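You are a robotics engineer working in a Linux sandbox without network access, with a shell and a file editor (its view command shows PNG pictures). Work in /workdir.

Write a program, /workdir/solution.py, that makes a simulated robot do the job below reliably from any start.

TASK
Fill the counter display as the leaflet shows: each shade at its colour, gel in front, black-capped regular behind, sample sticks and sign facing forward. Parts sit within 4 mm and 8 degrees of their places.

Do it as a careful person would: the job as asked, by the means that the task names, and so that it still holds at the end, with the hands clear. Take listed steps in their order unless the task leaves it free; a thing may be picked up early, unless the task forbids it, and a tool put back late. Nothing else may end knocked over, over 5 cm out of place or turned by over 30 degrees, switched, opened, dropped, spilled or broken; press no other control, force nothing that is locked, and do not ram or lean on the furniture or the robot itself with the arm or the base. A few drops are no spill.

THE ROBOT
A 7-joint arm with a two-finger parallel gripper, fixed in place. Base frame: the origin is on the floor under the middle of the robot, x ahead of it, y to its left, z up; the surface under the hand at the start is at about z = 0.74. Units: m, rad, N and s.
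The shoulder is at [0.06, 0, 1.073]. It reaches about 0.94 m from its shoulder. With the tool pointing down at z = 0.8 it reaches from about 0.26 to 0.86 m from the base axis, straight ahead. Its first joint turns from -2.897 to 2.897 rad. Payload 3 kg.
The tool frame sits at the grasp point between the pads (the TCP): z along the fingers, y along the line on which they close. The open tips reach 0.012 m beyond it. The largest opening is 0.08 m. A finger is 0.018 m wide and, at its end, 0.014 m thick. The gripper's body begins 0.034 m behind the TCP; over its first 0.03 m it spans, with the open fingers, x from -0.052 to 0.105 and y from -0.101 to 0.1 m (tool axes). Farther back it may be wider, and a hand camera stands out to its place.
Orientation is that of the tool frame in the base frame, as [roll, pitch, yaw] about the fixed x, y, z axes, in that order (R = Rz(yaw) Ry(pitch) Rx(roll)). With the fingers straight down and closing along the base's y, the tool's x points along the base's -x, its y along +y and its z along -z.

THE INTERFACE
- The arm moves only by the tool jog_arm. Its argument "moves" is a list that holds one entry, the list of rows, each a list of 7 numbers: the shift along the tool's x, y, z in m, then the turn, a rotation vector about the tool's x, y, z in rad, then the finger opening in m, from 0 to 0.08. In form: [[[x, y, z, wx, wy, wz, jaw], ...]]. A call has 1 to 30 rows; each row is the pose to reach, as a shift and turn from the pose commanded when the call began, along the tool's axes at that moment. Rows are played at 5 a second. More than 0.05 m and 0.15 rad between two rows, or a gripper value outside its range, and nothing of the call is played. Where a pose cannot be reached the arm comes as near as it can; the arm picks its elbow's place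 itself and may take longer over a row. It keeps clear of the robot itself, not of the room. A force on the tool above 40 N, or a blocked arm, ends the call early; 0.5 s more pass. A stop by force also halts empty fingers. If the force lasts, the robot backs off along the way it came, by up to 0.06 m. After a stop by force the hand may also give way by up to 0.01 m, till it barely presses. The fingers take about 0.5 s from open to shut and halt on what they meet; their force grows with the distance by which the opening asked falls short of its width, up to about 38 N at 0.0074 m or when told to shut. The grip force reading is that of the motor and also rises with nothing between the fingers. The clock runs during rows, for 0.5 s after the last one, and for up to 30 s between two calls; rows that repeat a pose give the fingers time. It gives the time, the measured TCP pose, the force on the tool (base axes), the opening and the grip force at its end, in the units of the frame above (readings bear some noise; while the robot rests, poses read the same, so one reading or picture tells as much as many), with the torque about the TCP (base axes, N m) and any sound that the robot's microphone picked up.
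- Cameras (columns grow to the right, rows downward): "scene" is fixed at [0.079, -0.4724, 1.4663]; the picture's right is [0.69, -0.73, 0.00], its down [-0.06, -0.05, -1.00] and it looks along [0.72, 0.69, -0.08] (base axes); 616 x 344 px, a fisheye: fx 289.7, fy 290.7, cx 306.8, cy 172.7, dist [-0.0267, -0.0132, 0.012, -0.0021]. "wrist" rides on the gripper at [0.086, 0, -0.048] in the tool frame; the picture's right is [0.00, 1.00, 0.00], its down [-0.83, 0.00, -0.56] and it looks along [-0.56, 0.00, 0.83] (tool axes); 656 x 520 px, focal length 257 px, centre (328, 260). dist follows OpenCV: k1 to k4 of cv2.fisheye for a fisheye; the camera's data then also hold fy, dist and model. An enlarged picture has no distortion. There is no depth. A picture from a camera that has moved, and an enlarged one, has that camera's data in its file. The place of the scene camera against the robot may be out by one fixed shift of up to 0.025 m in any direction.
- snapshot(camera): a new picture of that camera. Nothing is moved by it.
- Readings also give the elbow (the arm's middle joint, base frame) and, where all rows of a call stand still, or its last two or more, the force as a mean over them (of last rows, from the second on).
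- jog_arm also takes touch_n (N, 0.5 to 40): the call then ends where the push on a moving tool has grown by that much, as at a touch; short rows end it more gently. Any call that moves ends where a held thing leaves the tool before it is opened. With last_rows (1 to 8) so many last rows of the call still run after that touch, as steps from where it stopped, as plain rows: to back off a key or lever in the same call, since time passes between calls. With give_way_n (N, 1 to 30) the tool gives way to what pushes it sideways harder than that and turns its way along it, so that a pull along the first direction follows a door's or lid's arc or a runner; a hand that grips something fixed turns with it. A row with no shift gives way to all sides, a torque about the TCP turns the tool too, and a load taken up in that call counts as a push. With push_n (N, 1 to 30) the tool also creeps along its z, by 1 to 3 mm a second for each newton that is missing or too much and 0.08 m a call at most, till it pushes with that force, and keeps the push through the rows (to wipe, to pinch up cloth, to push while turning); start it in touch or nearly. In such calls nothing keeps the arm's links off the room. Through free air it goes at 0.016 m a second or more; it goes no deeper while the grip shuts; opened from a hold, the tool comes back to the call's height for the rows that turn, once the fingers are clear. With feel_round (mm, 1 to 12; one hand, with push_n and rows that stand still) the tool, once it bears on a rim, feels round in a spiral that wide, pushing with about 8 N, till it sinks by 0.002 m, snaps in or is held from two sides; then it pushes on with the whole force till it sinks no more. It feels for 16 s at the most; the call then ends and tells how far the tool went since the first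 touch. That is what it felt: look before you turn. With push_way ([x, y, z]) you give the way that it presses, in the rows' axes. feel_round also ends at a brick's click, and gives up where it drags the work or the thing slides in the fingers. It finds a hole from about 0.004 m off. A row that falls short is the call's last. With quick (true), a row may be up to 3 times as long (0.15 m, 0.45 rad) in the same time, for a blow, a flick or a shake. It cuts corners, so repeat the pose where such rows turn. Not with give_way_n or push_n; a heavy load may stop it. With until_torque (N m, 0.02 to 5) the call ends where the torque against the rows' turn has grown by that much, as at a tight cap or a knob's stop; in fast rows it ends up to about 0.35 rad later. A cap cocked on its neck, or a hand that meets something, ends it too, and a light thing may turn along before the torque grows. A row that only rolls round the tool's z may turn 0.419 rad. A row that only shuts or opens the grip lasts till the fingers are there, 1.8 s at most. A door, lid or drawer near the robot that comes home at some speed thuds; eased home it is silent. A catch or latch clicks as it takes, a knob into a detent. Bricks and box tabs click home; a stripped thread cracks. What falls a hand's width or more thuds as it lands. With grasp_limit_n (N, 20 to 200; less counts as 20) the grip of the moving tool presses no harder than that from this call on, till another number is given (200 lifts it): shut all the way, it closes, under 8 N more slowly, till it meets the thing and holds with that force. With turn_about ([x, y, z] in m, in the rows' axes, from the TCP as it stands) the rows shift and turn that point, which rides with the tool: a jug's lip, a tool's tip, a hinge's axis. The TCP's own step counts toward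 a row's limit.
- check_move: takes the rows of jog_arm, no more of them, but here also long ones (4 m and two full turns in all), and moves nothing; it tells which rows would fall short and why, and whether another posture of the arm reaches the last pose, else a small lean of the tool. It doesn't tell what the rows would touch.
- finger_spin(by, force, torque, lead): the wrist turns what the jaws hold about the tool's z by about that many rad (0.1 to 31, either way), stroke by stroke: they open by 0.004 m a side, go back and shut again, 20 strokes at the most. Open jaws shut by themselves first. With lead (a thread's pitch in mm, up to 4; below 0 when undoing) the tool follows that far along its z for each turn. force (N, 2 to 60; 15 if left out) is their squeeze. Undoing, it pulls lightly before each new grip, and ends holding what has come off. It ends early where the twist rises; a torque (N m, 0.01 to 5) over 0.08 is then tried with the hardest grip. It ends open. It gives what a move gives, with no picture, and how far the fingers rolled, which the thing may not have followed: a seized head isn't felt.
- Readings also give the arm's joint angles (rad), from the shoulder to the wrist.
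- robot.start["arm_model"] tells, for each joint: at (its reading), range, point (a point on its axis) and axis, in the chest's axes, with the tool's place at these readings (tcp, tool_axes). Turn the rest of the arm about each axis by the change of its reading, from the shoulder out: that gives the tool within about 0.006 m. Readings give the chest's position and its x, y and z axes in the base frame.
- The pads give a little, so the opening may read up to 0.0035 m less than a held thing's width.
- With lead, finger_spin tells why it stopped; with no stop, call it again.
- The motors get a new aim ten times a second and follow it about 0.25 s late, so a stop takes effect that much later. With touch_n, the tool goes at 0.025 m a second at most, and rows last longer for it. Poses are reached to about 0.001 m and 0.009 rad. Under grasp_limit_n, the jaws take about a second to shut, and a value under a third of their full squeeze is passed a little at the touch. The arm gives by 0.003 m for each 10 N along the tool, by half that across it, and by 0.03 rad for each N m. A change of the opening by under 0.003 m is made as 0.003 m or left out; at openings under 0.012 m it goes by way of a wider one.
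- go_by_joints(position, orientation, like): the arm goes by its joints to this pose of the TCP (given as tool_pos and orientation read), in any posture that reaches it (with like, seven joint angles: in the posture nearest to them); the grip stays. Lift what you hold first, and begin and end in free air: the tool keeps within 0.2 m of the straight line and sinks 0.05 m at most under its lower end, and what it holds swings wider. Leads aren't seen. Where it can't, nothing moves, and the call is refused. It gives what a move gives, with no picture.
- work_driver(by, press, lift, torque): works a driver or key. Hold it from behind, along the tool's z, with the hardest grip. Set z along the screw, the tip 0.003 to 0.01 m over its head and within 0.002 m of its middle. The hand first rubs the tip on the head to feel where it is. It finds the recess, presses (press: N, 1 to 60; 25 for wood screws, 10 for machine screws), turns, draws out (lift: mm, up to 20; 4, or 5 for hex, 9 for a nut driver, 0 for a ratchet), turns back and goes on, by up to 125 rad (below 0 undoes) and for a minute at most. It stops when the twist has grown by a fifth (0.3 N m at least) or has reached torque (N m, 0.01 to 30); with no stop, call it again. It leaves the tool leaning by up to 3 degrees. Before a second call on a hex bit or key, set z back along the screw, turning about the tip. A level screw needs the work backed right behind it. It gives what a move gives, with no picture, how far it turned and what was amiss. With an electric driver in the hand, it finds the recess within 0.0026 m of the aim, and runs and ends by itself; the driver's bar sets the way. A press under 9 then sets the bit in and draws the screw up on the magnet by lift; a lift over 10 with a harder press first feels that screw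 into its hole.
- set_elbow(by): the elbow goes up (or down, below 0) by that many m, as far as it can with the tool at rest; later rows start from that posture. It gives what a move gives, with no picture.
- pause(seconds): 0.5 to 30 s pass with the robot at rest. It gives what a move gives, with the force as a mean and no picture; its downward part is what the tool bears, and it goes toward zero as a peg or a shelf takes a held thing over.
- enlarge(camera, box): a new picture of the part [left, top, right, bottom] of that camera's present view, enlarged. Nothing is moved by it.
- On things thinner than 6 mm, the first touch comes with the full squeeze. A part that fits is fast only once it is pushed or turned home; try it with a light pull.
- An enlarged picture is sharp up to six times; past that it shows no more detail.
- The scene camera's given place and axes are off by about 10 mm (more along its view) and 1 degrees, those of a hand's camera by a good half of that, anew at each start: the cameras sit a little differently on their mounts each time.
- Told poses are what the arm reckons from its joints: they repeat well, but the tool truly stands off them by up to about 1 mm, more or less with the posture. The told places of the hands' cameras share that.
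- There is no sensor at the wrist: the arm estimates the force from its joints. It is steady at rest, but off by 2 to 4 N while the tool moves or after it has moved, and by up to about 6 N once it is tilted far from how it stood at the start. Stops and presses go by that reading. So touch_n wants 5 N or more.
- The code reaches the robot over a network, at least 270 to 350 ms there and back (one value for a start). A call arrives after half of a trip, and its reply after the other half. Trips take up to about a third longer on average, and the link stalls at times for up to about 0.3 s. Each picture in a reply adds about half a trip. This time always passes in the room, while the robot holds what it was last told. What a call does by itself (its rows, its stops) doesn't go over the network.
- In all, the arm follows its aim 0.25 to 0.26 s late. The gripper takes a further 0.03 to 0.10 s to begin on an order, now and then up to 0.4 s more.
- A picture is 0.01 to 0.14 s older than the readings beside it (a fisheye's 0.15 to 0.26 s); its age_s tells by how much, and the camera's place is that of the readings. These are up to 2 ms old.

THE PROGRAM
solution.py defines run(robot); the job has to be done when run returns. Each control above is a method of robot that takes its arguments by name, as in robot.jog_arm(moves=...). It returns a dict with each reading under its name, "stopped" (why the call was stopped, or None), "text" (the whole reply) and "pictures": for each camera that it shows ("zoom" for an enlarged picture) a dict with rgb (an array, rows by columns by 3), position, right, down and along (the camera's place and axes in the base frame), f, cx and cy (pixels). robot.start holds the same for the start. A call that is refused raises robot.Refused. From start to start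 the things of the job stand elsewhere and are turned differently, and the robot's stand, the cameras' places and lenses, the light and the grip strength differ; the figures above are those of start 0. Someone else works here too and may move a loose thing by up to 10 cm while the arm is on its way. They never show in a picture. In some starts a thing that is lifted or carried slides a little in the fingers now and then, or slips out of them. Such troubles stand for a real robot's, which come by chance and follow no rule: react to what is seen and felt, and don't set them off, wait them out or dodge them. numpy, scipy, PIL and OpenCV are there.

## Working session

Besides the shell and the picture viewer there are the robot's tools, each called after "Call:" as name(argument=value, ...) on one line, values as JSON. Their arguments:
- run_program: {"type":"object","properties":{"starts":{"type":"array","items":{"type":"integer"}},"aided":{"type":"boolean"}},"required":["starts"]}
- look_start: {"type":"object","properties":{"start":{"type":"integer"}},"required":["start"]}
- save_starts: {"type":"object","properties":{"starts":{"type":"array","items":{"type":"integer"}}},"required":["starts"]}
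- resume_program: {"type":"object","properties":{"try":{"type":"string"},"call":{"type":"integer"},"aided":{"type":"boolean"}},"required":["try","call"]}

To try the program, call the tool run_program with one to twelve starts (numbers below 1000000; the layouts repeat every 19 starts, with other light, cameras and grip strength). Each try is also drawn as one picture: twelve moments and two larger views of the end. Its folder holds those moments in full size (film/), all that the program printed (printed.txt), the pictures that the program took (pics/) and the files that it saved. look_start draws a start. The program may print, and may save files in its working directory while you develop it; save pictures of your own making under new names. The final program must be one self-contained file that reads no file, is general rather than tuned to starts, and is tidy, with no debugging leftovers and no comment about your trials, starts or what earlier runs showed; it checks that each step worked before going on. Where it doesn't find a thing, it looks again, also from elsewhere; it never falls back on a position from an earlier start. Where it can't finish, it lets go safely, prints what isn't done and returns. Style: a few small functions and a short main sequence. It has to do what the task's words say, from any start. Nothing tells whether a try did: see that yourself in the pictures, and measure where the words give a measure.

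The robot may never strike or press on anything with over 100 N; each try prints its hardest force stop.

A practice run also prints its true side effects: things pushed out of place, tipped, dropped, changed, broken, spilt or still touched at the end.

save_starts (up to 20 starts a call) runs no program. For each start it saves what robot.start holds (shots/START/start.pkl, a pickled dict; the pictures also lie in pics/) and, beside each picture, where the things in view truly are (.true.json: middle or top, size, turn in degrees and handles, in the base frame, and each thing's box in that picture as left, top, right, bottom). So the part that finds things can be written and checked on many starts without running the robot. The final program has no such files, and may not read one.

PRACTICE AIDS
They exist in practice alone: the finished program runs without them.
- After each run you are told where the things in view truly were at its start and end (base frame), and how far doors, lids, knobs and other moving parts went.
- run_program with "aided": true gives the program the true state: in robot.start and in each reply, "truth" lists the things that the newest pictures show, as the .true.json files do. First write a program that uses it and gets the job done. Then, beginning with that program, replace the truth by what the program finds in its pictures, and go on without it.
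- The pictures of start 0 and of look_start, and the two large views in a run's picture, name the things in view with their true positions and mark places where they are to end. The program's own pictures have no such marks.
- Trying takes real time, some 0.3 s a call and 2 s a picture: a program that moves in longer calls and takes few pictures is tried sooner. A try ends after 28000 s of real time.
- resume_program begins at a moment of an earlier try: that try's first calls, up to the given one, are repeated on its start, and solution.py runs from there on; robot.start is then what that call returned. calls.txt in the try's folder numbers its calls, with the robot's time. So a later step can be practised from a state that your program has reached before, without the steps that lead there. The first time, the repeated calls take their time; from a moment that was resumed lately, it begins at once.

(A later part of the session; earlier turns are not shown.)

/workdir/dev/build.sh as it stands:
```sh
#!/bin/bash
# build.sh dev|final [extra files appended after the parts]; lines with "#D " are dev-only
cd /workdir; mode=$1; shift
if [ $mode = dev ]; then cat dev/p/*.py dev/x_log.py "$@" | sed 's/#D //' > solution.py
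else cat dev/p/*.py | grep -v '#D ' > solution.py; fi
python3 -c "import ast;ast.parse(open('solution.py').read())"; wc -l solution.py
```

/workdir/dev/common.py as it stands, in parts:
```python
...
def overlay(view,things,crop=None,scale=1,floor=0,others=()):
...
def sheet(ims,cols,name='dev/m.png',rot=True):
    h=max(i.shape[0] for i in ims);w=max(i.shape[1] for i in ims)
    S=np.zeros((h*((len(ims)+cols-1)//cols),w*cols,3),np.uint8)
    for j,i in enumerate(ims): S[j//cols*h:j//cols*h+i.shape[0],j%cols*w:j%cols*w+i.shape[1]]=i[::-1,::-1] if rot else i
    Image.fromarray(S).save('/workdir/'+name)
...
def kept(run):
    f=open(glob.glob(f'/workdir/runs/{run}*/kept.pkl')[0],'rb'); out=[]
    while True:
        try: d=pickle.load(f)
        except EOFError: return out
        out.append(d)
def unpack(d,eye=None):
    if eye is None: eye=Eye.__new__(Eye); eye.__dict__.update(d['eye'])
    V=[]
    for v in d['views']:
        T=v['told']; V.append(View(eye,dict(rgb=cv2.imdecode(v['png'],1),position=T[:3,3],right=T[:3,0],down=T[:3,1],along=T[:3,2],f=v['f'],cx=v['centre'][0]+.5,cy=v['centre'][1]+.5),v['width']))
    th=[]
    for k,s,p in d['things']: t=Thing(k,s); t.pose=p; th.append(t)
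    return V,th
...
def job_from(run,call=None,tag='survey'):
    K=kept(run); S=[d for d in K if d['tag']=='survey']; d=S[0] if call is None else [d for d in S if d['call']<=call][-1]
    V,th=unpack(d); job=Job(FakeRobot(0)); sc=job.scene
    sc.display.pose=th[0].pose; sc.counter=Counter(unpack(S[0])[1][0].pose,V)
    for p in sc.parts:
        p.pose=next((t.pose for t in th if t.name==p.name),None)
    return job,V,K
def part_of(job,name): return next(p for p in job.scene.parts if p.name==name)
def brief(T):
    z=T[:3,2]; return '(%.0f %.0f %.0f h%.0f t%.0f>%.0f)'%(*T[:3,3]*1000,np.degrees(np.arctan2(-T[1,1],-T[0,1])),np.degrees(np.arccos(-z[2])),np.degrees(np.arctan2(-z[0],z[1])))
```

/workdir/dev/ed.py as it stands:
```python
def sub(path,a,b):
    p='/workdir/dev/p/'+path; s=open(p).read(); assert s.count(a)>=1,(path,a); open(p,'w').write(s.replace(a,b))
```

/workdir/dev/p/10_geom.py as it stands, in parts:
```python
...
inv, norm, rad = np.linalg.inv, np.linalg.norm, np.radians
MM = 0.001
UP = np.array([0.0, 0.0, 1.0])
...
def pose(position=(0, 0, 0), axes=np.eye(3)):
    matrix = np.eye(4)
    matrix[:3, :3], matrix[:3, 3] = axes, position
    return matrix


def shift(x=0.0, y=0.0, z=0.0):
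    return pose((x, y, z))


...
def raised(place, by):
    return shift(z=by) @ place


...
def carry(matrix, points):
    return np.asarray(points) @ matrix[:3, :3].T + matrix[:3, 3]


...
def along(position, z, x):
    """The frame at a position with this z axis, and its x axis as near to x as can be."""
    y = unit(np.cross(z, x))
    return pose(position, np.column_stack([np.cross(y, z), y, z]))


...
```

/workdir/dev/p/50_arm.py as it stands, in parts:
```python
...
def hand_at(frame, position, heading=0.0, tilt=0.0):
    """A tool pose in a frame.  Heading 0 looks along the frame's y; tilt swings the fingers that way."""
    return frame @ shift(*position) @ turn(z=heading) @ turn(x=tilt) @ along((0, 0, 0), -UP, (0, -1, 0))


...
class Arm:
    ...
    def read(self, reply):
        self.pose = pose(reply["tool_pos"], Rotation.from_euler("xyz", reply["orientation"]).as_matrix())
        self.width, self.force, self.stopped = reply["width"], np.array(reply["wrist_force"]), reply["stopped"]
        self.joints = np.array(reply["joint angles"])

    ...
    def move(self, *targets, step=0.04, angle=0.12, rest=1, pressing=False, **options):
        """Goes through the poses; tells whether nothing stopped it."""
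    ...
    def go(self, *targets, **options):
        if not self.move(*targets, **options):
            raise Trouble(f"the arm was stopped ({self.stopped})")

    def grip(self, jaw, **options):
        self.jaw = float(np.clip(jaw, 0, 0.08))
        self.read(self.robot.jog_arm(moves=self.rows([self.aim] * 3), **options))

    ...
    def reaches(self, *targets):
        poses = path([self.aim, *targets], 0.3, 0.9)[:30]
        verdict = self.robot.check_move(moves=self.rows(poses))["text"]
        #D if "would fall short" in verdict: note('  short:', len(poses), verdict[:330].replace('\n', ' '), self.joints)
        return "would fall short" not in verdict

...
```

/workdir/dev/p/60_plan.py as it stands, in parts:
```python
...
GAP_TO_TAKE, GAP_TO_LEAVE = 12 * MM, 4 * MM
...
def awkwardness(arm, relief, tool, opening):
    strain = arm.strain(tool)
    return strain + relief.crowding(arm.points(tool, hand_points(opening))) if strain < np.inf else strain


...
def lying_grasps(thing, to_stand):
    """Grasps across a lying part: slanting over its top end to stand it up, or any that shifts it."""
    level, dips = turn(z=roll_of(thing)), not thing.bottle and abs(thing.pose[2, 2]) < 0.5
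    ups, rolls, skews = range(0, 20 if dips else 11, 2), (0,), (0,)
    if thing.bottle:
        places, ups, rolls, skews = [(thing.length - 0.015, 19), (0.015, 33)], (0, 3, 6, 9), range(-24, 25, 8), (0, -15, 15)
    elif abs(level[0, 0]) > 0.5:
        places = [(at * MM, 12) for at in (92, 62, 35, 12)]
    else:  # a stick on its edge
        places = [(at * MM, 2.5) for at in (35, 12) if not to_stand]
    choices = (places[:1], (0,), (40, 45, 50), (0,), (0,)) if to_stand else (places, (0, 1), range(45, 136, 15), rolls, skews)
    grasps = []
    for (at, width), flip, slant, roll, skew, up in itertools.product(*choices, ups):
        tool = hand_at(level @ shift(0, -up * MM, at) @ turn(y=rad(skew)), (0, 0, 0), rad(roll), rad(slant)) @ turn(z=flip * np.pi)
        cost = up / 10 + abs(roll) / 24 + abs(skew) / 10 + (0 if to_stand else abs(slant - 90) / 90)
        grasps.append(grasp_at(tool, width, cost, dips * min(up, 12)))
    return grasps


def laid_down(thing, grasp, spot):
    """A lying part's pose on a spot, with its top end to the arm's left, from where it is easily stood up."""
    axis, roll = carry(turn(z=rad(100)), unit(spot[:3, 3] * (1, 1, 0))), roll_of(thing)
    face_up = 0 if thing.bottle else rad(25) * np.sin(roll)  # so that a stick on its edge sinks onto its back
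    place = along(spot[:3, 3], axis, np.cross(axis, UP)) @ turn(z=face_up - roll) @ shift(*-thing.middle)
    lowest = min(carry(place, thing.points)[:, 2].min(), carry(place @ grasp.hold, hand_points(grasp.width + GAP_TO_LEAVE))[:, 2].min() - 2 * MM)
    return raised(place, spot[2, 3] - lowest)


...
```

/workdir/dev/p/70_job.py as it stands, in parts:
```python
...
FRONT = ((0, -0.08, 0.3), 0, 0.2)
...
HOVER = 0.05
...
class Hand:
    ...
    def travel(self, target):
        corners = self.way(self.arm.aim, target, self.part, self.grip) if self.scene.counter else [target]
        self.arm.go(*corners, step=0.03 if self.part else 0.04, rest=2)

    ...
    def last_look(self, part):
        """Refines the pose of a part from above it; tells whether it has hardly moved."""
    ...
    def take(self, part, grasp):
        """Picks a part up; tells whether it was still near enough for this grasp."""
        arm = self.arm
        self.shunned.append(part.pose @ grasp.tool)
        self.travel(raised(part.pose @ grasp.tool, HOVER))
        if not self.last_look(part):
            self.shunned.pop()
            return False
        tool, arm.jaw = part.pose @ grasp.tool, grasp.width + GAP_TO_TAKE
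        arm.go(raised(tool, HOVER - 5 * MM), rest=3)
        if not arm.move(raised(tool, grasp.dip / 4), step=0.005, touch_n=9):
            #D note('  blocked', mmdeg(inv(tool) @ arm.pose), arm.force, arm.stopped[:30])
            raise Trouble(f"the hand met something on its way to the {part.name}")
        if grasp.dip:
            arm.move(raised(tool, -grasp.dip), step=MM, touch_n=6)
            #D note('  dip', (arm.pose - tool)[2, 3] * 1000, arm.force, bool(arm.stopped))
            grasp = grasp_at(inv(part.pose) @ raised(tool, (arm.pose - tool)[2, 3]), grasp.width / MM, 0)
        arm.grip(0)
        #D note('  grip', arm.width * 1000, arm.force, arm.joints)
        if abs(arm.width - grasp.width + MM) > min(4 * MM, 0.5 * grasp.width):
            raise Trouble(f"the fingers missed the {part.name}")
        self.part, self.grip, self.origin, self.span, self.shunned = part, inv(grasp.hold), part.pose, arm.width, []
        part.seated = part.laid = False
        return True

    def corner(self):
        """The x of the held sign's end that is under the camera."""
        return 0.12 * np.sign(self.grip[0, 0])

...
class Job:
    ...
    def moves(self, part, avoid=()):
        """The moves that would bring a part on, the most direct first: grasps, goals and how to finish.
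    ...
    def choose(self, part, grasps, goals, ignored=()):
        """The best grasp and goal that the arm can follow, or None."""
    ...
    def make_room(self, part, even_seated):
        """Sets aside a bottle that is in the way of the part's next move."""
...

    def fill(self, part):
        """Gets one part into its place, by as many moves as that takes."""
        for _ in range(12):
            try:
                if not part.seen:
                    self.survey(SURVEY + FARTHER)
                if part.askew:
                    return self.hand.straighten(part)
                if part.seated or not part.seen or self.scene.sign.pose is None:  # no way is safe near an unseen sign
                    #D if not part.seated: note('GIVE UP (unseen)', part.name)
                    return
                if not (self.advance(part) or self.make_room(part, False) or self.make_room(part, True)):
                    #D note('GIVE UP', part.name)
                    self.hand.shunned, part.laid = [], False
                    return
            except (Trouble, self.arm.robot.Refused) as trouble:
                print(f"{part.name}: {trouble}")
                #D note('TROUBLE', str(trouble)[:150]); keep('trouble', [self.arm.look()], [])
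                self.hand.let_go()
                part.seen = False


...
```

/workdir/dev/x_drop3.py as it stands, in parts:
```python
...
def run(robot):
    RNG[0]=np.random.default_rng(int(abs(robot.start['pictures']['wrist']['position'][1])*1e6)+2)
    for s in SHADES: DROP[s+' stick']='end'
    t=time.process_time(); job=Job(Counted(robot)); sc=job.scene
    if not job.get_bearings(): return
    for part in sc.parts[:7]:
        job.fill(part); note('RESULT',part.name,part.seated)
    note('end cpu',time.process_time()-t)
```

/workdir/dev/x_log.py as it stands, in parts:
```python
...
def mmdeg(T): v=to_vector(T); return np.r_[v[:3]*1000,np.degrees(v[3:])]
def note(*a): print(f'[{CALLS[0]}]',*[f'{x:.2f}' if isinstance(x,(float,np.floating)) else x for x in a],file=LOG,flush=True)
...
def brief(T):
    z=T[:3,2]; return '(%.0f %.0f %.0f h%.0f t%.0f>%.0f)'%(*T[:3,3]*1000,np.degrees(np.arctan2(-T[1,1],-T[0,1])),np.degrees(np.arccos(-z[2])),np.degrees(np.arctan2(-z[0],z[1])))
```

Call:
run_program(starts=[100,102,106], aided=true)

```text
start 100: the program ran to its end; ended at 2092 s after 774 calls; force stops 0; side effects: none; picture: runs/020_start100/film.png
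truly, at the start (base frame, m): stepped counter display middle [0.625, -0.09, 0.774], turned -90.0 degrees; pink gel tester middle [0.665, -0.417, 0.779], turned -28.0 degrees; pink regular tester middle [0.69, 0.115, 0.79], turned -90.0 degrees; pink sample stick middle [0.767, -0.318, 0.798], turned -90.0 degrees; orange gel tester middle [0.483, -0.447, 0.779], turned -4.0 degrees; orange regular tester middle [0.652, 0.196, 0.79], turned 64.0 degrees; orange sample stick middle [0.767, 0.138, 0.798], turned -90.0 degrees; yellow gel tester middle [0.56, 0.115, 0.787], turned -124.0 degrees; yellow regular tester middle [0.631, -0.355, 0.79], turned 162.0 degrees; yellow sample stick middle [0.767, -0.361, 0.798], turned -90.0 degrees; green gel tester middle [0.724, 0.178, 0.787], turned 46.0 degrees; green regular tester middle [0.69, -0.358, 0.79], turned -107.0 degrees; green sample stick middle [0.767, 0.095, 0.798], turned -90.0 degrees; blue gel tester middle [0.625, 0.115, 0.787], turned -107.0 degrees; blue regular tester middle [0.69, -0.295, 0.79], turned -73.0 degrees; blue sample stick middle [0.767, 0.181, 0.798], turned -90.0 degrees
truly, at the end (base frame, m): stepped counter display middle [0.624, -0.09, 0.774], turned -90.0 degrees; pink gel tester middle [0.665, -0.417, 0.779], turned -28.0 degrees; orange gel tester middle [0.483, -0.447, 0.779], turned -4.0 degrees; orange sample stick middle [0.654, -0.024, 0.834], turned -90.0 degrees; yellow gel tester middle [0.56, 0.115, 0.787], turned -124.0 degrees; yellow regular tester middle [0.631, -0.355, 0.79], turned 162.0 degrees; yellow sample stick middle [0.658, -0.068, 0.834], turned -90.0 degrees; green regular tester middle [0.69, -0.358, 0.79], turned -107.0 degrees; green sample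 stick middle [0.658, -0.112, 0.834], turned -91.0 degrees; blue regular tester middle [0.69, -0.295, 0.79], turned -73.0 degrees; blue sample stick middle [0.658, -0.156, 0.834], turned -90.0 degrees; purple gel tester middle [0.56, 0.178, 0.787], turned -73.0 degrees; purple regular tester middle [0.426, 0.228, 0.782], turned 43.0 degrees; purple sample stick middle [0.658, -0.2, 0.834], turned -90.0 degrees; green header sign middle [0.695, -0.091, 0.854], turned -90.0 degrees; tester parts board middle [0.665, -0.09, 0.752], turned -90.0 degrees
pink stick: the arm was stopped (injected)
pink stick: the pink stick is not where it was
orange stick: the arm was stopped (injected)
yellow stick: the arm was stopped (injected)
green stick: the arm was stopped (injected)
blue stick: the arm was stopped (injected)
purple stick: the arm was stopped (injected)

start 102: the program ran to its end; ended at 1503 s after 517 calls; force stops 1, the hardest at 92 N; side effects: none; picture: runs/020_start102/film.png
truly, at the start (base frame, m): stepped counter display middle [0.541, 0.413, 0.774], turned -45.0 degrees; pink gel tester middle [0.686, 0.269, 0.787], turned -45.0 degrees; pink regular tester middle [0.442, 0.605, 0.79], turned -45.0 degrees; pink sample stick middle [0.803, 0.353, 0.798], turned -45.0 degrees; orange gel tester middle [0.673, 0.061, 0.755], turned 37.0 degrees; orange regular tester middle [0.333, 0.53, 0.79], turned 17.0 degrees; orange sample stick middle [0.48, 0.675, 0.798], turned -45.0 degrees; yellow gel tester middle [0.292, 0.402, 0.779], turned -101.0 degrees; yellow regular tester middle [0.737, 0.1, 0.782], turned 21.0 degrees; yellow sample stick middle [0.833, 0.322, 0.798], turned -45.0 degrees; green gel tester middle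 [0.397, 0.649, 0.787], turned -79.0 degrees; green regular tester middle [0.776, 0.27, 0.79], turned -62.0 degrees; green sample stick middle [0.511, 0.645, 0.798], turned -45.0 degrees; blue gel tester middle [0.396, 0.559, 0.787], turned -62.0 degrees; blue regular tester middle [0.732, 0.315, 0.79], turned -28.0 degrees; blue sample stick middle [0.45, 0.706, 0.798], turned -45.0 degrees
truly, at the end (base frame, m): stepped counter display middle [0.541, 0.413, 0.774], turned -45.0 degrees; pink gel tester middle [0.686, 0.269, 0.787], turned -45.0 degrees; pink regular tester middle [0.442, 0.605, 0.79], turned -45.0 degrees; pink sample stick middle [0.483, 0.512, 0.834], turned -45.0 degrees; orange gel tester middle [0.673, 0.061, 0.755], turned 37.0 degrees; orange regular tester middle [0.333, 0.53, 0.79], turned 17.0 degrees; orange sample stick middle [0.384, 0.405, 0.742], turned -126.0 degrees; yellow gel tester middle [0.292, 0.402, 0.779], turned -101.0 degrees; yellow regular tester middle [0.737, 0.1, 0.782], turned 21.0 degrees; yellow sample stick middle [0.502, 0.422, 0.79], turned -102.0 degrees; green gel tester middle [0.397, 0.649, 0.787], turned -79.0 degrees; green regular tester middle [0.776, 0.27, 0.79], turned -62.0 degrees; green sample stick middle [0.579, 0.421, 0.834], turned -47.0 degrees; blue gel tester middle [0.396, 0.559, 0.787], turned -62.0 degrees; blue regular tester middle [0.732, 0.315, 0.79], turned -28.0 degrees; blue sample stick middle [0.608, 0.387, 0.834], turned -45.0 degrees
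pink stick: the arm was stopped (injected)
orange stick: the arm was stopped (injected)
orange stick: the fingers missed the orange stick
orange stick: the fingers missed the orange stick
yellow stick: the arm was stopped (injected)
green stick: the arm was stopped (injected)
blue stick: the arm was stopped (injected)
blue stick: the fingers missed the blue stick
purple stick: the arm was stopped (injected)

start 106: the program ran to its end; ended at 2574 s after 864 calls; force stops 1, the hardest at 59 N; side effects: none; picture: runs/020_start106/film.png
truly, at the start (base frame, m): stepped counter display middle [0.611, 0.343, 0.774], turned -45.0 degrees; pink gel tester middle [0.716, 0.169, 0.787], turned 144.0 degrees; pink regular tester middle [0.513, 0.534, 0.79], turned -45.0 degrees; orange gel tester middle [0.801, 0.153, 0.787], turned -79.0 degrees; orange regular tester middle [0.422, 0.532, 0.79], turned -11.0 degrees; orange sample stick middle [0.551, 0.605, 0.798], turned -45.0 degrees; yellow gel tester middle [0.377, 0.308, 0.779], turned -142.0 degrees; yellow regular tester middle [0.781, 0.028, 0.782], turned -104.0 degrees; yellow sample stick middle [0.904, 0.252, 0.798], turned -45.0 degrees; green gel tester middle [0.468, 0.578, 0.787], turned -79.0 degrees; green regular tester middle [0.907, 0.14, 0.782], turned 11.0 degrees; green sample stick middle [0.581, 0.574, 0.798], turned -45.0 degrees; blue gel tester middle [0.467, 0.488, 0.787], turned -62.0 degrees; blue regular tester middle [0.803, 0.244, 0.79], turned -28.0 degrees; blue sample stick middle [0.52, 0.635, 0.798], turned -45.0 degrees; purple gel tester middle [0.376, 0.486, 0.787], turned -28.0 degrees
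truly, at the end (base frame, m): stepped counter display middle [0.611, 0.343, 0.774], turned -45.0 degrees; pink gel tester middle [0.716, 0.169, 0.787], turned 144.0 degrees; pink regular tester middle [0.513, 0.534, 0.79], turned -45.0 degrees; pink sample stick middle [0.557, 0.444, 0.834], turned -45.0 degrees; orange gel tester middle [0.801, 0.153, 0.787], turned -79.0 degrees; orange regular tester middle [0.422, 0.532, 0.79], turned -11.0 degrees; orange sample stick middle [0.588, 0.413, 0.834], turned -45.0 degrees; yellow gel tester middle [0.377, 0.308, 0.779], turned -142.0 degrees; yellow sample stick middle [0.62, 0.382, 0.834], turned -45.0 degrees; green gel tester middle [0.468, 0.578, 0.787], turned -79.0 degrees; green regular tester middle [0.907, 0.14, 0.782], turned 11.0 degrees; green sample stick middle [0.648, 0.347, 0.834], turned -45.0 degrees; blue gel tester middle [0.467, 0.488, 0.787], turned -62.0 degrees; blue regular tester middle [0.803, 0.244, 0.79], turned -28.0 degrees; blue sample stick middle [0.682, 0.319, 0.834], turned -44.0 degrees; purple gel tester middle [0.376, 0.487, 0.787], turned -28.0 degrees
pink stick: the arm was stopped (injected)
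pink stick: the arm was stopped (stopped in row 5: the held thing left the tool; the commanded pose is now the measured one)
pink stick: the arm was stopped (stopped in row 9: the held thing left the tool; the commanded pose is now the measured one)
pink stick: the fingers missed the pink stick
pink stick: the arm was stopped (stopped in row 9: the held thing left the tool; the commanded pose is now the measured one)
orange stick: the arm was stopped (injected)
yellow stick: the arm was stopped (injected)
green stick: the arm was stopped (injected)
green stick: the arm was stopped (stopped in row 21: the force on the tool passed its limit at 59 N (the readings are from after the stop); the commanded pose is now the measured one)
blue stick: the arm was stopped (injected)
purple stick: the arm was stopped (injected)
```

```bash
cd /workdir; for d in runs/020_*; do echo == $d; grep "INJ\|TROUBLE\|GIVE\|RESULT\|make room\|blocked\|  !\|seat .* False\|found.*stick\|straighten" $d/log.txt | grep -v "injected\|the held thing left" | awk '/found/{k=$3; if(seen[k]++>0) next} {print}' | cut -c1-110; done
```

```text
== runs/020_start100
[38] straighten
[46] RESULT sign True
[55] INJECTED DROP pink stick 15 19 [-110.04   32.43  104.16]
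[81]   found pink stick 0.83 [-110.39   35.33   59.34  -20.87   -2.18  -11.02]
[81]   found blue stick 0.58 [-270.85  145.02    8.4     2.08   -0.31   -0.01]
[88] TROUBLE the pink stick is not where it was
[170] RESULT pink stick True
[179] INJECTED DROP orange stick 15 22 [-66.12   0.15 103.94]
[205]   found orange stick 0.91 [-57.17 -57.79  40.5  112.28   5.03   2.71]
[245] make room ['purple regular', 'orange gel', 'yellow regular']
[312] RESULT orange stick True
[321] INJECTED DROP yellow stick 15 18 [-22.45  32.11 104.11]
[347]   found yellow stick 0.88 [-105.72 -101.41   10.01   82.4    52.02   49.13]
[401] RESULT yellow stick True
[409] INJECTED DROP green stick 18 29 [-37.42   1.72 104.19]
[435]   found green stick 0.86 [-67.56 -56.92  40.8  111.91  12.23   8.58]
[525] RESULT green stick True
[534] INJECTED DROP blue stick 15 23 [ 65.95   0.18 103.92]
[650] RESULT blue stick True
[658] INJECTED DROP purple stick 19 25 [109.99  16.28 104.  ]
[684]   found purple stick 0.89 [116.33 -55.23  42.04 113.23  -6.15  -4.38]
[774] RESULT purple stick True
== runs/020_start102
[40] RESULT sign True
[49] INJECTED DROP pink stick 15 17 [-109.83   32.21  100.04]
[75]   found pink stick 0.91 [-111.56  -61.55   39.06  -19.66 -140.65   94.27]
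[128] RESULT pink stick True
[136] INJECTED DROP orange stick 19 28 [-65.71   0.14 104.23]
[162]   found orange stick 0.90 [ -55.41 -108.61    4.16   74.06  -62.87  -61.98]
[173] TROUBLE the fingers missed the orange stick
[206] TROUBLE the fingers missed the orange stick
[231] GIVE UP orange stick
[231] RESULT orange stick False
[240] INJECTED DROP yellow stick 15 24 [-21.89   0.08 104.23]
[266]   found yellow stick 0.75 [ 18.04  -5.13  60.2   -0.83 -94.    -0.26]
[266] GIVE UP yellow stick
[266] RESULT yellow stick False
[275] INJECTED DROP green stick 15 21 [ 22.08   6.44 104.18]
[301]   found green stick 0.85 [ 33.9  -23.66  46.59 -70.07 -13.98  18.97]
[358] RESULT green stick True
[367] INJECTED DROP blue stick 15 28 [-45.74   2.16 100.42]
[393]   found blue stick 0.93 [ -42.07  -91.54   11.28  -36.26 -114.23  102.27]
[404]   ! jog_arm stopped in row 1: the force on the tool passed its limit at 92 N (the readings are from afte
[404] TROUBLE the fingers missed the blue stick
[482] RESULT blue stick True
[491] INJECTED DROP purple stick 15 17 [110.51  32.21  99.74]
[517] RESULT purple stick True
== runs/020_start106
[38] RESULT sign True
[47] INJECTED DROP pink stick 15 20 [-110.03   32.12  103.88]
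[73]   found pink stick 0.85 [-109.31  -24.04   36.75  -58.75    4.93   -8.43]
[108] make room ['purple regular', 'pink gel', 'yellow regular']
[236] TROUBLE the fingers missed the pink stick
[354] RESULT pink stick True
[363] INJECTED DROP orange stick 15 21 [-65.56  16.49 103.89]
[389]   found orange stick 0.90 [-64.27 -52.53  43.27 113.87   2.07   0.84]
[480] RESULT orange stick True
[488] INJECTED DROP yellow stick 19 32 [ 95.47   3.   100.57]
[514]   found yellow stick 0.76 [112.28 -73.3   33.61 103.82 -29.66 -21.28]
[552]   found purple stick 0.62 [185.06 145.55   8.54   3.79  -0.14   0.04]
[570] RESULT yellow stick True
[579] INJECTED DROP green stick 15 23 [ 21.89   0.04 104.09]
[605]   found green stick 0.74 [ 30.76 -21.53  37.96 -61.94  -1.77   6.18]
[607]   ! jog_arm stopped in row 21: the force on the tool passed its limit at 59 N (the readings are from aft
[607] TROUBLE the arm was stopped (stopped in row 21: the force on the tool passed its limit at 59 N (the read
[683] RESULT green stick True
[692] INJECTED DROP blue stick 15 17 [65.78 33.25 99.95]
[718]   found blue stick 0.92 [  68.   -170.26    1.11  -71.92    4.82   -7.24]
[740] RESULT blue stick True
[748] INJECTED DROP purple stick 18 25 [109.82   0.19 104.22]
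[864] RESULT purple stick True
```

```bash
cd /workdir; awk -F'[][]' '$2>=393 && $2<=405' runs/020_start102/log.txt | grep -v "seat.*True\|found [a-z]* \(reg\|gel\)" | cut -c1-150; echo;  awk -F'[][]' '$2>=162 && $2<=231' runs/020_start102/log.txt | grep -v "seat.*True\|found [a-z]* \(reg\|gel\)" | cut -c1-150; echo; awk -F'[][]' '$2>=605 && $2<=608' runs/020_start106/log.txt | grep -v "seat.*True\|found [a-z]* \(reg\|gel\)" | cut -c1-150; cat > dev/t47.py <<'EOF'
exec(open('/workdir/dev/common.py').read())
ims=[]
for a in sys.argv[1:]:
    r,cs=a.split(':'); K=kept(r); F=inv(unpack([d for d in K if d['tag']=='survey'][0])[1][0].pose)
    for d in K:
        if d['tag'] in('held','look','trouble','seat') and d['call'] in map(int,cs.split(',')):
            V,th=unpack(d)
            if d['tag']=='look': th[0].pose=d['place']
            ims.append(overlay(V[0],th)); print(r,d['tag'],d['call'],brief(F@V[0].tool))
sheet(ims,2)
EOF
python3 dev/t47.py 020_start102:400,405,174 020_start106:608
```

```text
[393]   display 0.86 [-0.66  0.21 -0.78]
[393]   found orange stick 0.87 [ -55.56 -108.71    3.64   73.81  -63.23  -62.48]
[393]   found yellow stick 0.51 [ 22.6  -34.75  46.91  69.78 -63.37 -66.17]
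[393]   found blue stick 0.93 [ -42.07  -91.54   11.28  -36.26 -114.23  102.27]
[395] unwind [ 2.25  0.49 -1.69  2.11  0.53  1.15 -0.47]
[396]    to [ 0.96 -0.03 -0.26  2.14 -0.01  1.03 -0.08] [ 0.35  0.2   0.2   0.13 -0.01  0.02]
[396] blue stick 1.94 take (-63 -122 23 h145 t7>-40) leave (-308 -231 18 h128 t0>121)
[400]   look 0.91 [-0.94 -0.04  0.75 -0.02 -0.12 -0.01]
[403]   dip -2.65 [-1.7 -2.8  2.3] True
[404]   ! jog_arm stopped in row 1: the force on the tool passed its limit at 92 N (the readings are from after the stop); the commanded pose is now t
[404]   grip 0.00 [-2.9 -7.4  8.8] [ 0.97  0.51 -0.14  2.37 -0.06  0.18 -2.4 ]
[404] TROUBLE the fingers missed the blue stick

[162]   display 0.87 [-0.28 -0.11 -0.39]
[162]   found orange stick 0.90 [ -55.41 -108.61    4.16   74.06  -62.87  -61.98]
[164] unwind [ 2.4   0.19 -1.75  2.13  0.21  1.05 -0.25]
[165]    to [ 0.71 -0.03 -0.01  2.14  0.    1.04 -0.08] [ 0.35  0.06 -0.2  -0.17  0.05  0.19]
[165] orange stick 4.92 take (-90 -114 22 h99 t1>-82) leave (-308 -231 22 h128 t0>121)
[169]   look 0.95 [ 0.77  0.59 -0.31 -0.    0.11 -0.  ]
[172]   dip -0.84 [-0.5 -3.1  1.5] True
[173]   grip 0.00 [-0.9 -3.2  1.1] [ 0.81  0.53  0.05  2.29 -0.13  0.33 -1.55]
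[173] TROUBLE the fingers missed the orange stick
[199]   display 0.90 [0.1  0.2  0.06]
[199]   found orange stick 0.90 [ -55.51 -108.27    4.06   74.02  -62.69  -61.96]
[199] orange stick 5.25 take (-90 -114 22 h-81 t1>-82) leave (-308 -231 22 h-52 t0>121)
[202]   look 0.89 [ 0.21  0.18  0.17 -0.01 -0.05 -0.  ]
[205]   dip -0.81 [-5.  -3.7  1.3] True
[206]   grip 0.00 [-4.8 -3.6  1. ] [ 1.09  0.54 -0.18  2.28  0.24  0.34  1.32]
[206] TROUBLE the fingers missed the orange stick
[231]   display 0.89 [ 0.05 -0.11  0.15]
[231]   found orange stick 0.88 [ -55.54 -108.42    3.98   74.09  -62.8   -61.97]
[231] GIVE UP orange stick
[231] RESULT orange stick False
[231] yellow stick 0.40 take (271 140 96 h0 t24>0) leave (-22 32 133 h0 t20>0)

[605]   display 0.86 [-0.06 -0.44  0.49]
[605]   found green stick 0.74 [ 30.76 -21.53  37.96 -61.94  -1.77   6.18]
[605] green stick 2.58 take (27 26 81 h6 t28>9) leave (190 -234 17 h58 t0>-32)
[607]   ! jog_arm stopped in row 21: the force on the tool passed its limit at 59 N (the readings are from after the stop); the commanded pose is now 
[607] TROUBLE the arm was stopped (stopped in row 21: the force on the tool passed its limit at 59 N (the readings are from after the stop); the comma
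020_start102 trouble 174 (-91 -116 21 h99 t1>-69)
020_start102 look 400 (-64 -123 73 h145 t7>-39)
020_start102 trouble 405 (-63 -124 21 h145 t7>-39)
020_start106 trouble 608 (29 26 150 h6 t28>10)
```

View /workdir/dev/m.png

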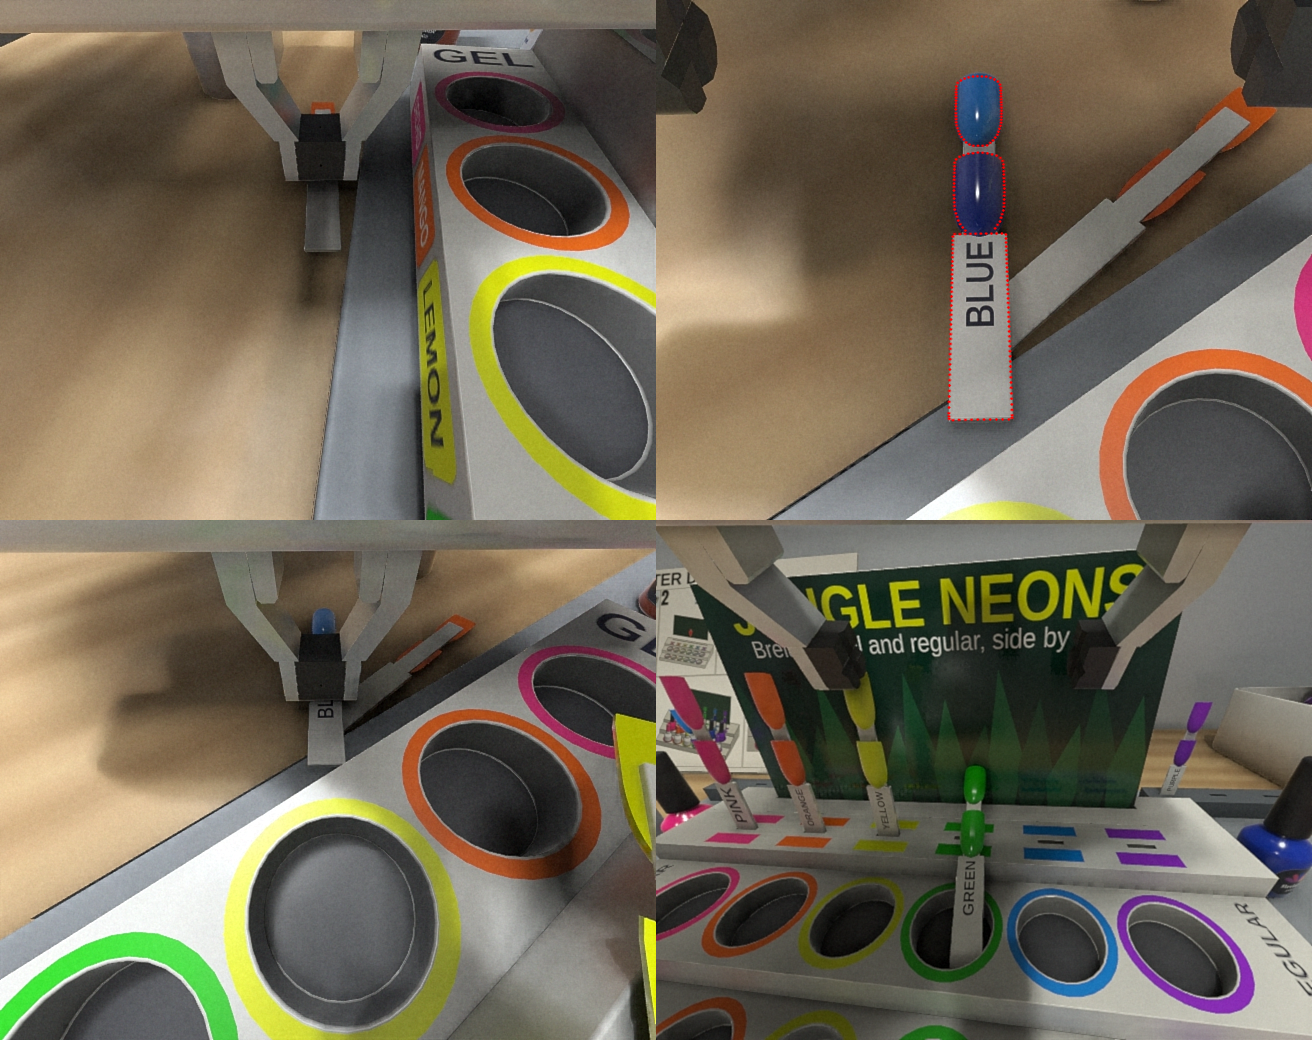

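```bash
cd /workdir; awk -F'[][]' '$2>=81 && $2<=170' runs/020_start100/log.txt | grep "pink stick\|look\|grip\|TROUB\|held\|bottom" | cut -c1-120; echo; awk -F'[][]' '$2>=73 && $2<=354' runs/020_start106/log.txt | grep "pink stick\|dip\|grip\|TROUB\|bottom" | cut -c1-110; grep "seat purple" runs/020_start102/log.txt; grep "seat sign" runs/020_start10*/log.txt | awk -F: 'c[$1]++<3 {print $2}'; grep "seat sign" runs/020_start10*/log.txt | awk '{print $1,$(NF-3),$(NF-2),$(NF-1)}' | tail -1
```

```text
[81]   found pink stick 0.83 [-110.39   35.33   59.34  -20.87   -2.18  -11.02]
[84] pink stick 4.07 take (-112 48 121 h170 t25>-19) leave (270 -233 52 h-124 t45>-124)
[88]   look 0.00 [ 0.  0. -0. -0.  0. -0.]
[88] TROUBLE the pink stick is not where it was
[112]   found pink stick 0.81 [-110.64   35.53   59.45  -20.8    -1.88  -11.03]
[112] pink stick 4.59 take (-112 48 121 h170 t40>-15) leave (270 -233 21 h-124 t30>-124)
[116]   look 0.77 [-0.35 -0.99 -3.77  0.09 -0.42  0.03]
[119]   grip 11.40 [-2.2  1.4  3.2] [ 0.02  0.47 -0.07  2.06 -2.02  0.14 -1.03]
[152]   found pink stick 0.95 [ 320.42 -264.75    1.5   -82.39  -43.79   43.39]
[152] pink stick 3.39 take (244 -213 17 h56 t50>-124) leave (-110 16 136 h0 t40>-0)
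[156]   look 0.82 [ 0.   -0.15  0.2   0.    0.01 -0.  ]
[160]   grip 11.00 [-1.5  2.  -0.6] [-0.15  0.64 -0.38  2.24 -1.07  0.76 -0.48]
[164]   held 0.81 [-1.06  0.06 -0.63 -0.19 -1.19  0.16]
[167]   bottom [  0.19   0.64 -15.68   0.2    0.13  -0.08] [0.9 0.7 1.5]
[170]   seat pink stick True 0.91 [ 0.03 -0.81  0.49] [-0.44 -0.01  0.  ]
[170] RESULT pink stick True

[73]   found pink stick 0.85 [-109.31  -24.04   36.75  -58.75    4.93   -8.43]
[73] pink stick 2.58 take (-101 23 77 h-9 t16>-9) leave (270 -233 16 h53 t15>-127)
[79]   grip 11.40 [ 0.5  1.2 -0.4] [ 0.87  0.62 -0.14  1.99  0.17  0.25 -0.01]
[107]   found pink stick 0.95 [ 320.41 -269.23    0.71  -82.56  -40.71   41.04]
[107] pink stick 2.90 take (248 -213 18 h52 t49>-128) leave (-110 17 136 h-0 t40>-0)
[114]   grip 17.90 [0.5 1.  0.6] [ 0.48  0.56 -0.27  2.08  0.51  0.46 -0.98]
[121] pink stick 2.90 take (248 -213 18 h52 t49>-128) leave (-110 17 136 h-0 t40>-0)
[127]   dip -2.88 [-0.5  3.  -0.1] True
[128]   grip 11.20 [-0.2  2.7 -0.4] [ 0.68  0.83 -0.49  1.94 -0.74  0.77 -0.76]
[130] TROUBLE the arm was stopped (stopped in row 5: the held thing left the tool; the commanded pose is now t
[156]   found pink stick 0.89 [-92.08   4.92  62.35 -88.23 -24.92  24.44]
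[159] pink stick 5.83 take (-98 15 80 h31 t44>31) leave (232 -260 52 h58 t45>58)
[165]   dip -4.91 [ 1.3  0.6 -0.2] True
[166]   grip 11.20 [ 0.9  1.1 -0.1] [ 0.69  0.62  0.01  1.95  1.76  0.44 -2.28]
[167] TROUBLE the arm was stopped (stopped in row 9: the held thing left the tool; the commanded pose is now t
[193]   found pink stick 0.87 [ -59.97 -203.66    3.97   52.01  -91.97  -91.32]
[193] pink stick 1.35 take (-70 -197 14 h59 t1>-104) leave (232 -260 14 h58 t0>-32)
[200]   dip -2.14 [-1.1  1.4  0.2] True
[201]   grip 11.60 [-1.   1.6  0.1] [ 0.96  0.46 -0.25  2.51  0.5   0.21 -1.57]
[228]   found pink stick 0.90 [ 242.77 -265.71    2.61   51.6   -92.1   -91.89]
[228] pink stick 1.60 take (164 -217 18 h58 t45>-121) leave (191 -224 88 h30 t55>30)
[235]   dip -2.88 [-1.4  3.1  0.2] True
[236]   grip 0.00 [-1.3  3.   0.2] [ 0.88  0.73 -0.56  2.16 -0.75  0.64 -0.71]
[236] TROUBLE the fingers missed the pink stick
[261]   found pink stick 0.85 [ 296.5  -322.04    2.79   51.01  -91.64  -92.44]
[264] pink stick 1.40 take (218 -273 17 h58 t50>-122) leave (190 -222 88 h30 t50>30)
[271]   dip -2.84 [-1.2  1.9  0.9] True
[272]   grip 11.40 [-0.8  1.5  0.8] [ 0.62  0.68 -0.43  2.19 -1.08  0.69 -0.55]
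[274] TROUBLE the arm was stopped (stopped in row 9: the held thing left the tool; the commanded pose is now t
[300]   found pink stick 0.91 [ 183.43 -233.42    3.68   72.47  -65.84  -65.09]
[300] pink stick 1.73 take (92 -242 16 h95 t51>-85) leave (190 -222 88 h30 t50>30)
[307]   dip -1.88 [-0.3  1.6  0.7] True
[308]   grip 11.20 [0.  1.4 0.8] [ 0.55  0.51 -0.13  2.43 -1.84  0.75 -0.24]
[336]   found pink stick 0.94 [ 172.29 -193.53    3.05  -30.84  111.52 -108.28]
[336] pink stick 3.61 take (220 -273 16 h-149 t52>31) leave (-110 16 136 h0 t40>-0)
[343]   dip -2.00 [ 0.9 -1.5  2.5] True
[344]   grip 11.20 [ 1.3 -0.3  1.5] [ 0.18  0.69 -0.42  2.15  1.49  1.16  0.4 ]
[351]   bottom [  0.24   1.11 -15.63   0.32   0.23  -0.02] [0.4 1.  1.1]
[354]   seat pink stick True 0.91 [ 0.05 -0.88  1.12] [-0.09  0.16  0.  ]
[354] RESULT pink stick True
[517]   seat purple stick True 0.85 [ 0.13 -0.38 -0.82] [0.72 0.05 0.01]
[38]   seat sign True 0.98 [ 1.01  4.1  -0.12] [-2.46  0.08 -0.01]
[46]   seat sign True 0.99 [0.8  0.54 0.07] [ 0.61  0.08 -0.01]
[81]   seat sign True 0.76 [ 0.13  3.32 -0.27] [-3.31  0.19  0.12]
[40]   seat sign True 0.99 [-0.52  0.47  0.07] [ 0.83 -0.07  0.  ]
[75]   seat sign True 0.81 [-0.61 -0.24  0.02] [0.12 0.01 0.15]
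[110]   seat sign True 0.83 [-0.74 -0.18 -0.15] [0.03 0.1  0.14]
[38]   seat sign True 0.98 [-0.58  1.23  0.27] [0.66 0.12 0.06]
[73]   seat sign True 0.75 [-0.91  3.65 -0.44] [-2.9  -0.09 -0.1 ]
[107]   seat sign True 0.84 [-0.48  3.39 -0.39] [-3.11 -0.07 -0.02]
runs/020_start106/log.txt:[846] ] [-2.89 0.01
```

```bash
cd /workdir/dev; cp -r p p_bak020; cat > /tmp/e.py <<'EOF'
exec(open('/workdir/dev/ed.py').read())
sub('60_plan.py','''    ups, rolls, skews = range(0, 20 if dips else 11, 2), (0,), (0,)
''','''    ups, rolls, skews = np.arange(1, 15, 1.5) if dips else range(0, 11, 2), (0,), (0,)
''')
sub('60_plan.py','''        tool = hand_at(level @ shift(0, -up * MM, at)''','''        up += dips * (12 * np.sin(rad(slant)) + 9 * abs(np.cos(rad(slant))) - 12)  # slanting tips reach lower
        tool = hand_at(level @ shift(0, -up * MM, at)''')
sub('60_plan.py','''def laid_down(''','''def presses(stick, frame):
    """Poses, each with a cost, that put the shut fingertips just over a lying stick."""
    for at, heading, tilt in itertools.product((25, 40, 10, 60, 85), range(0, 360, 30), (0, 15, 30)):
        point = pose(carry(stick.pose, UP * at * MM), frame[:3, :3])
        tip = shift(9 * MM * bool(tilt), 0, 12 * MM)
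        yield hand_at(point, (0, 0, 4 * MM), rad(heading), rad(tilt)) @ inv(tip), abs(at - 30) / 30 + tilt / 15


def laid_down(''')
sub('70_job.py','''        self.travel(raised(part.pose @ grasp.tool, HOVER))
        if not self.last_look(part):
            self.shunned.pop()
            return False
        tool, arm.jaw = part.pose @ grasp.tool, grasp.width + GAP_TO_TAKE
''','''        arm.jaw = grasp.width + GAP_TO_TAKE
        self.travel(raised(part.pose @ grasp.tool, HOVER))
        if not self.last_look(part):
            self.shunned.pop()
            return False
        tool = part.pose @ grasp.tool
''')
sub('70_job.py','''grasp.width / MM, 0)
        arm.grip(0)
''','''grasp.width / MM, 0)
            arm.grip(0, grasp_limit_n=20)
        arm.grip(0, grasp_limit_n=200)
''')
sub('70_job.py','''    def corner(self):''','''    def drag(self, stick, tool, way):
        """Presses the shut fingertips lightly on a lying stick and draws it along."""
        arm = self.arm
        arm.jaw, stick.seen = 0, False
        self.travel(raised(tool, HOVER))
        arm.go(raised(tool, 4 * MM), step=0.005, touch_n=9)
        arm.move(raised(tool, -8 * MM), step=MM, touch_n=6)
        #D note('  press', (arm.pose - tool)[2, 3] * 1000, arm.force, bool(arm.stopped))
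        arm.move(way @ raised(arm.aim, -1.5 * MM), step=0.004, pressing=True, touch_n=15)
        #D note('  dragged', (arm.pose - tool)[:3, 3] * 1000, arm.force, bool(arm.stopped))
        arm.go(raised(arm.aim, HOVER), step=0.02)

    def corner(self):''')
sub('70_job.py','''    def fill(self, part):''','''    def draw_out(self, part):
        """Drags a lying stick that the fingers can't get round toward the counter's front."""
        arm, frame, relief = self.arm, self.scene.counter.frame, self.scene.relief(part)
        if part.kind != "stick" or abs(part.pose[2, 2]) > 0.5 or carry(inv(frame) @ part.pose, part.middle)[1] < -0.15:
            return False
        way = shift(*-0.05 * frame[:3, 1])
        choices = [(cost + awkwardness(arm, relief, tool, 0) + awkwardness(arm, relief, way @ tool, 0), tool)
                   for tool, cost in presses(part, frame)]
        for cost, tool in sorted(choices, key=lambda pair: pair[0])[:6]:
            if cost < np.inf and arm.reaches(*self.hand.way(arm.aim, raised(tool, HOVER)), tool, way @ tool):
                #D note('drag', part.name, cost, brief(inv(frame) @ tool))
                self.hand.drag(part, tool, way)
                return True
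        return False

    def fill(self, part):''')
sub('70_job.py','''self.make_room(part, False) or self.make_room(part, True)):''','''self.make_room(part, False) or self.draw_out(part) or self.make_room(part, True)):''')
sub('x_log.py' if False else '70_job.py','''for _ in range(12):''','''for _ in range(16):''')
EOF
python3 /tmp/e.py; sed -i 's/np.degrees(np.arccos(-z\[2\]))/np.degrees(np.arccos(min(1,-z[2])))/' x_log.py; cat > t48.py <<'EOF'
exec(open('/workdir/dev/common.py').read())
for a in sys.argv[1:]:
    r,c,n=a.split(':'); job,V,K=job_from(r,int(c)); sc=job.scene; sc.rack.pose=sc.counter.frame; F=inv(sc.rack.pose)
    p=part_of(job,n.replace('_',' ')); job.arm.aim=hand_at(sc.rack.pose,*FRONT)
    job.hand.drag=lambda s,t,w: print('  drag',brief(F@t))
    print(a,mmdeg(F@p.pose)); t=time.time()
    for g,goals,fin in job.moves(p):
        plan=job.choose(p,g,goals); print('  ',fin.__name__,plan and brief(F@p.pose@plan[0].tool))
    print('  ',job.draw_out(p),time.time()-t)
EOF
cd ..; python3 dev/t48.py 020_start102:162:orange_stick 020_start102:266:yellow_stick 020_start102:393:blue_stick 020_start100:205:orange_stick 020_start100:152:pink_stick 017_start66:349:green_stick 017_start66:394:green_stick
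```

```text
020_start102:162:orange_stick [ -55.41 -108.61    4.16   74.06  -62.87  -61.98]
   set_down None
   set_down None
  drag (-95 -115 20 h90 t0>-120)
   True 0.6064324378967285
020_start102:266:yellow_stick [ 18.04  -5.13  60.2   -0.83 -94.    -0.26]
   insert None
   set_down None
  drag (-7 -5 74 h-0 t0>-120)
   True 0.4321751594543457
020_start102:393:blue_stick [ -42.07  -91.54   11.28  -36.26 -114.23  102.27]
   insert None
   set_down (-63 -121 22 h145 t7>-40)
  drag (-56 -112 24 h150 t0>-120)
   True 0.71559739112854
020_start100:205:orange_stick [-57.17 -57.79  40.5  112.28   5.03   2.71]
   set_down None
   set_down (-50 -147 16 h5 t8>-179)
  drag (-55 -81 47 h-0 t0>-10)
   True 0.92775559425354
020_start100:152:pink_stick [ 320.42 -264.75    1.5   -82.39  -43.79   43.39]
   insert (244 -213 17 h56 t50>-124)
   set_down (244 -213 15 h56 t0>-107)
   False 0.47626805305480957
017_start66:349:green_stick [ 398.74 -268.65    0.02  -83.3   -39.52   39.57]
   insert (328 -210 18 h51 t40>-129)
   set_down (328 -210 15 h51 t0>33)
   False 0.4458179473876953
017_start66:394:green_stick [ 399.08 -269.79   -0.2   -83.27  -39.44   39.3 ]
   insert (328 -211 18 h50 t40>-129)
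   set_down (328 -211 15 h50 t0>10)
   False 0.43405771255493164
```

```bash
cd /workdir/dev; sed -i 's/arm.move(raised(tool, -8 \* MM), step=MM, touch_n=6)/arm.move(raised(tool, -16 * MM), step=MM, touch_n=6)/' p/70_job.py; sed -i "s/DROP\[s+' stick'\]='end'/DROP[s+' stick']='lift' if s in('blue','purple') else 'end'/" x_drop3.py; ./build.sh dev dev/x_drop3.py; cat > drops.sh <<'EOF'
#!/bin/bash
for d in /workdir/runs/$1*/; do echo == $(basename $d); grep "INJ\|TROUBLE\|GIVE\|RESULT.*False\|make room\|blocked\|  !\|seat .* False\|found.*stick\|straighten\|drag\|press" $d/log.txt | grep -v "injected\|! jog.*the held thing left" | awk '/INJ/{want=$4; next} /found/{k=$3; if(k!=want) next; want=""} /drag /{want=$3} {print}' | cut -c1-${W:-105}; done
EOF
chmod +x drops.sh
```

```text
1474 solution.py
```

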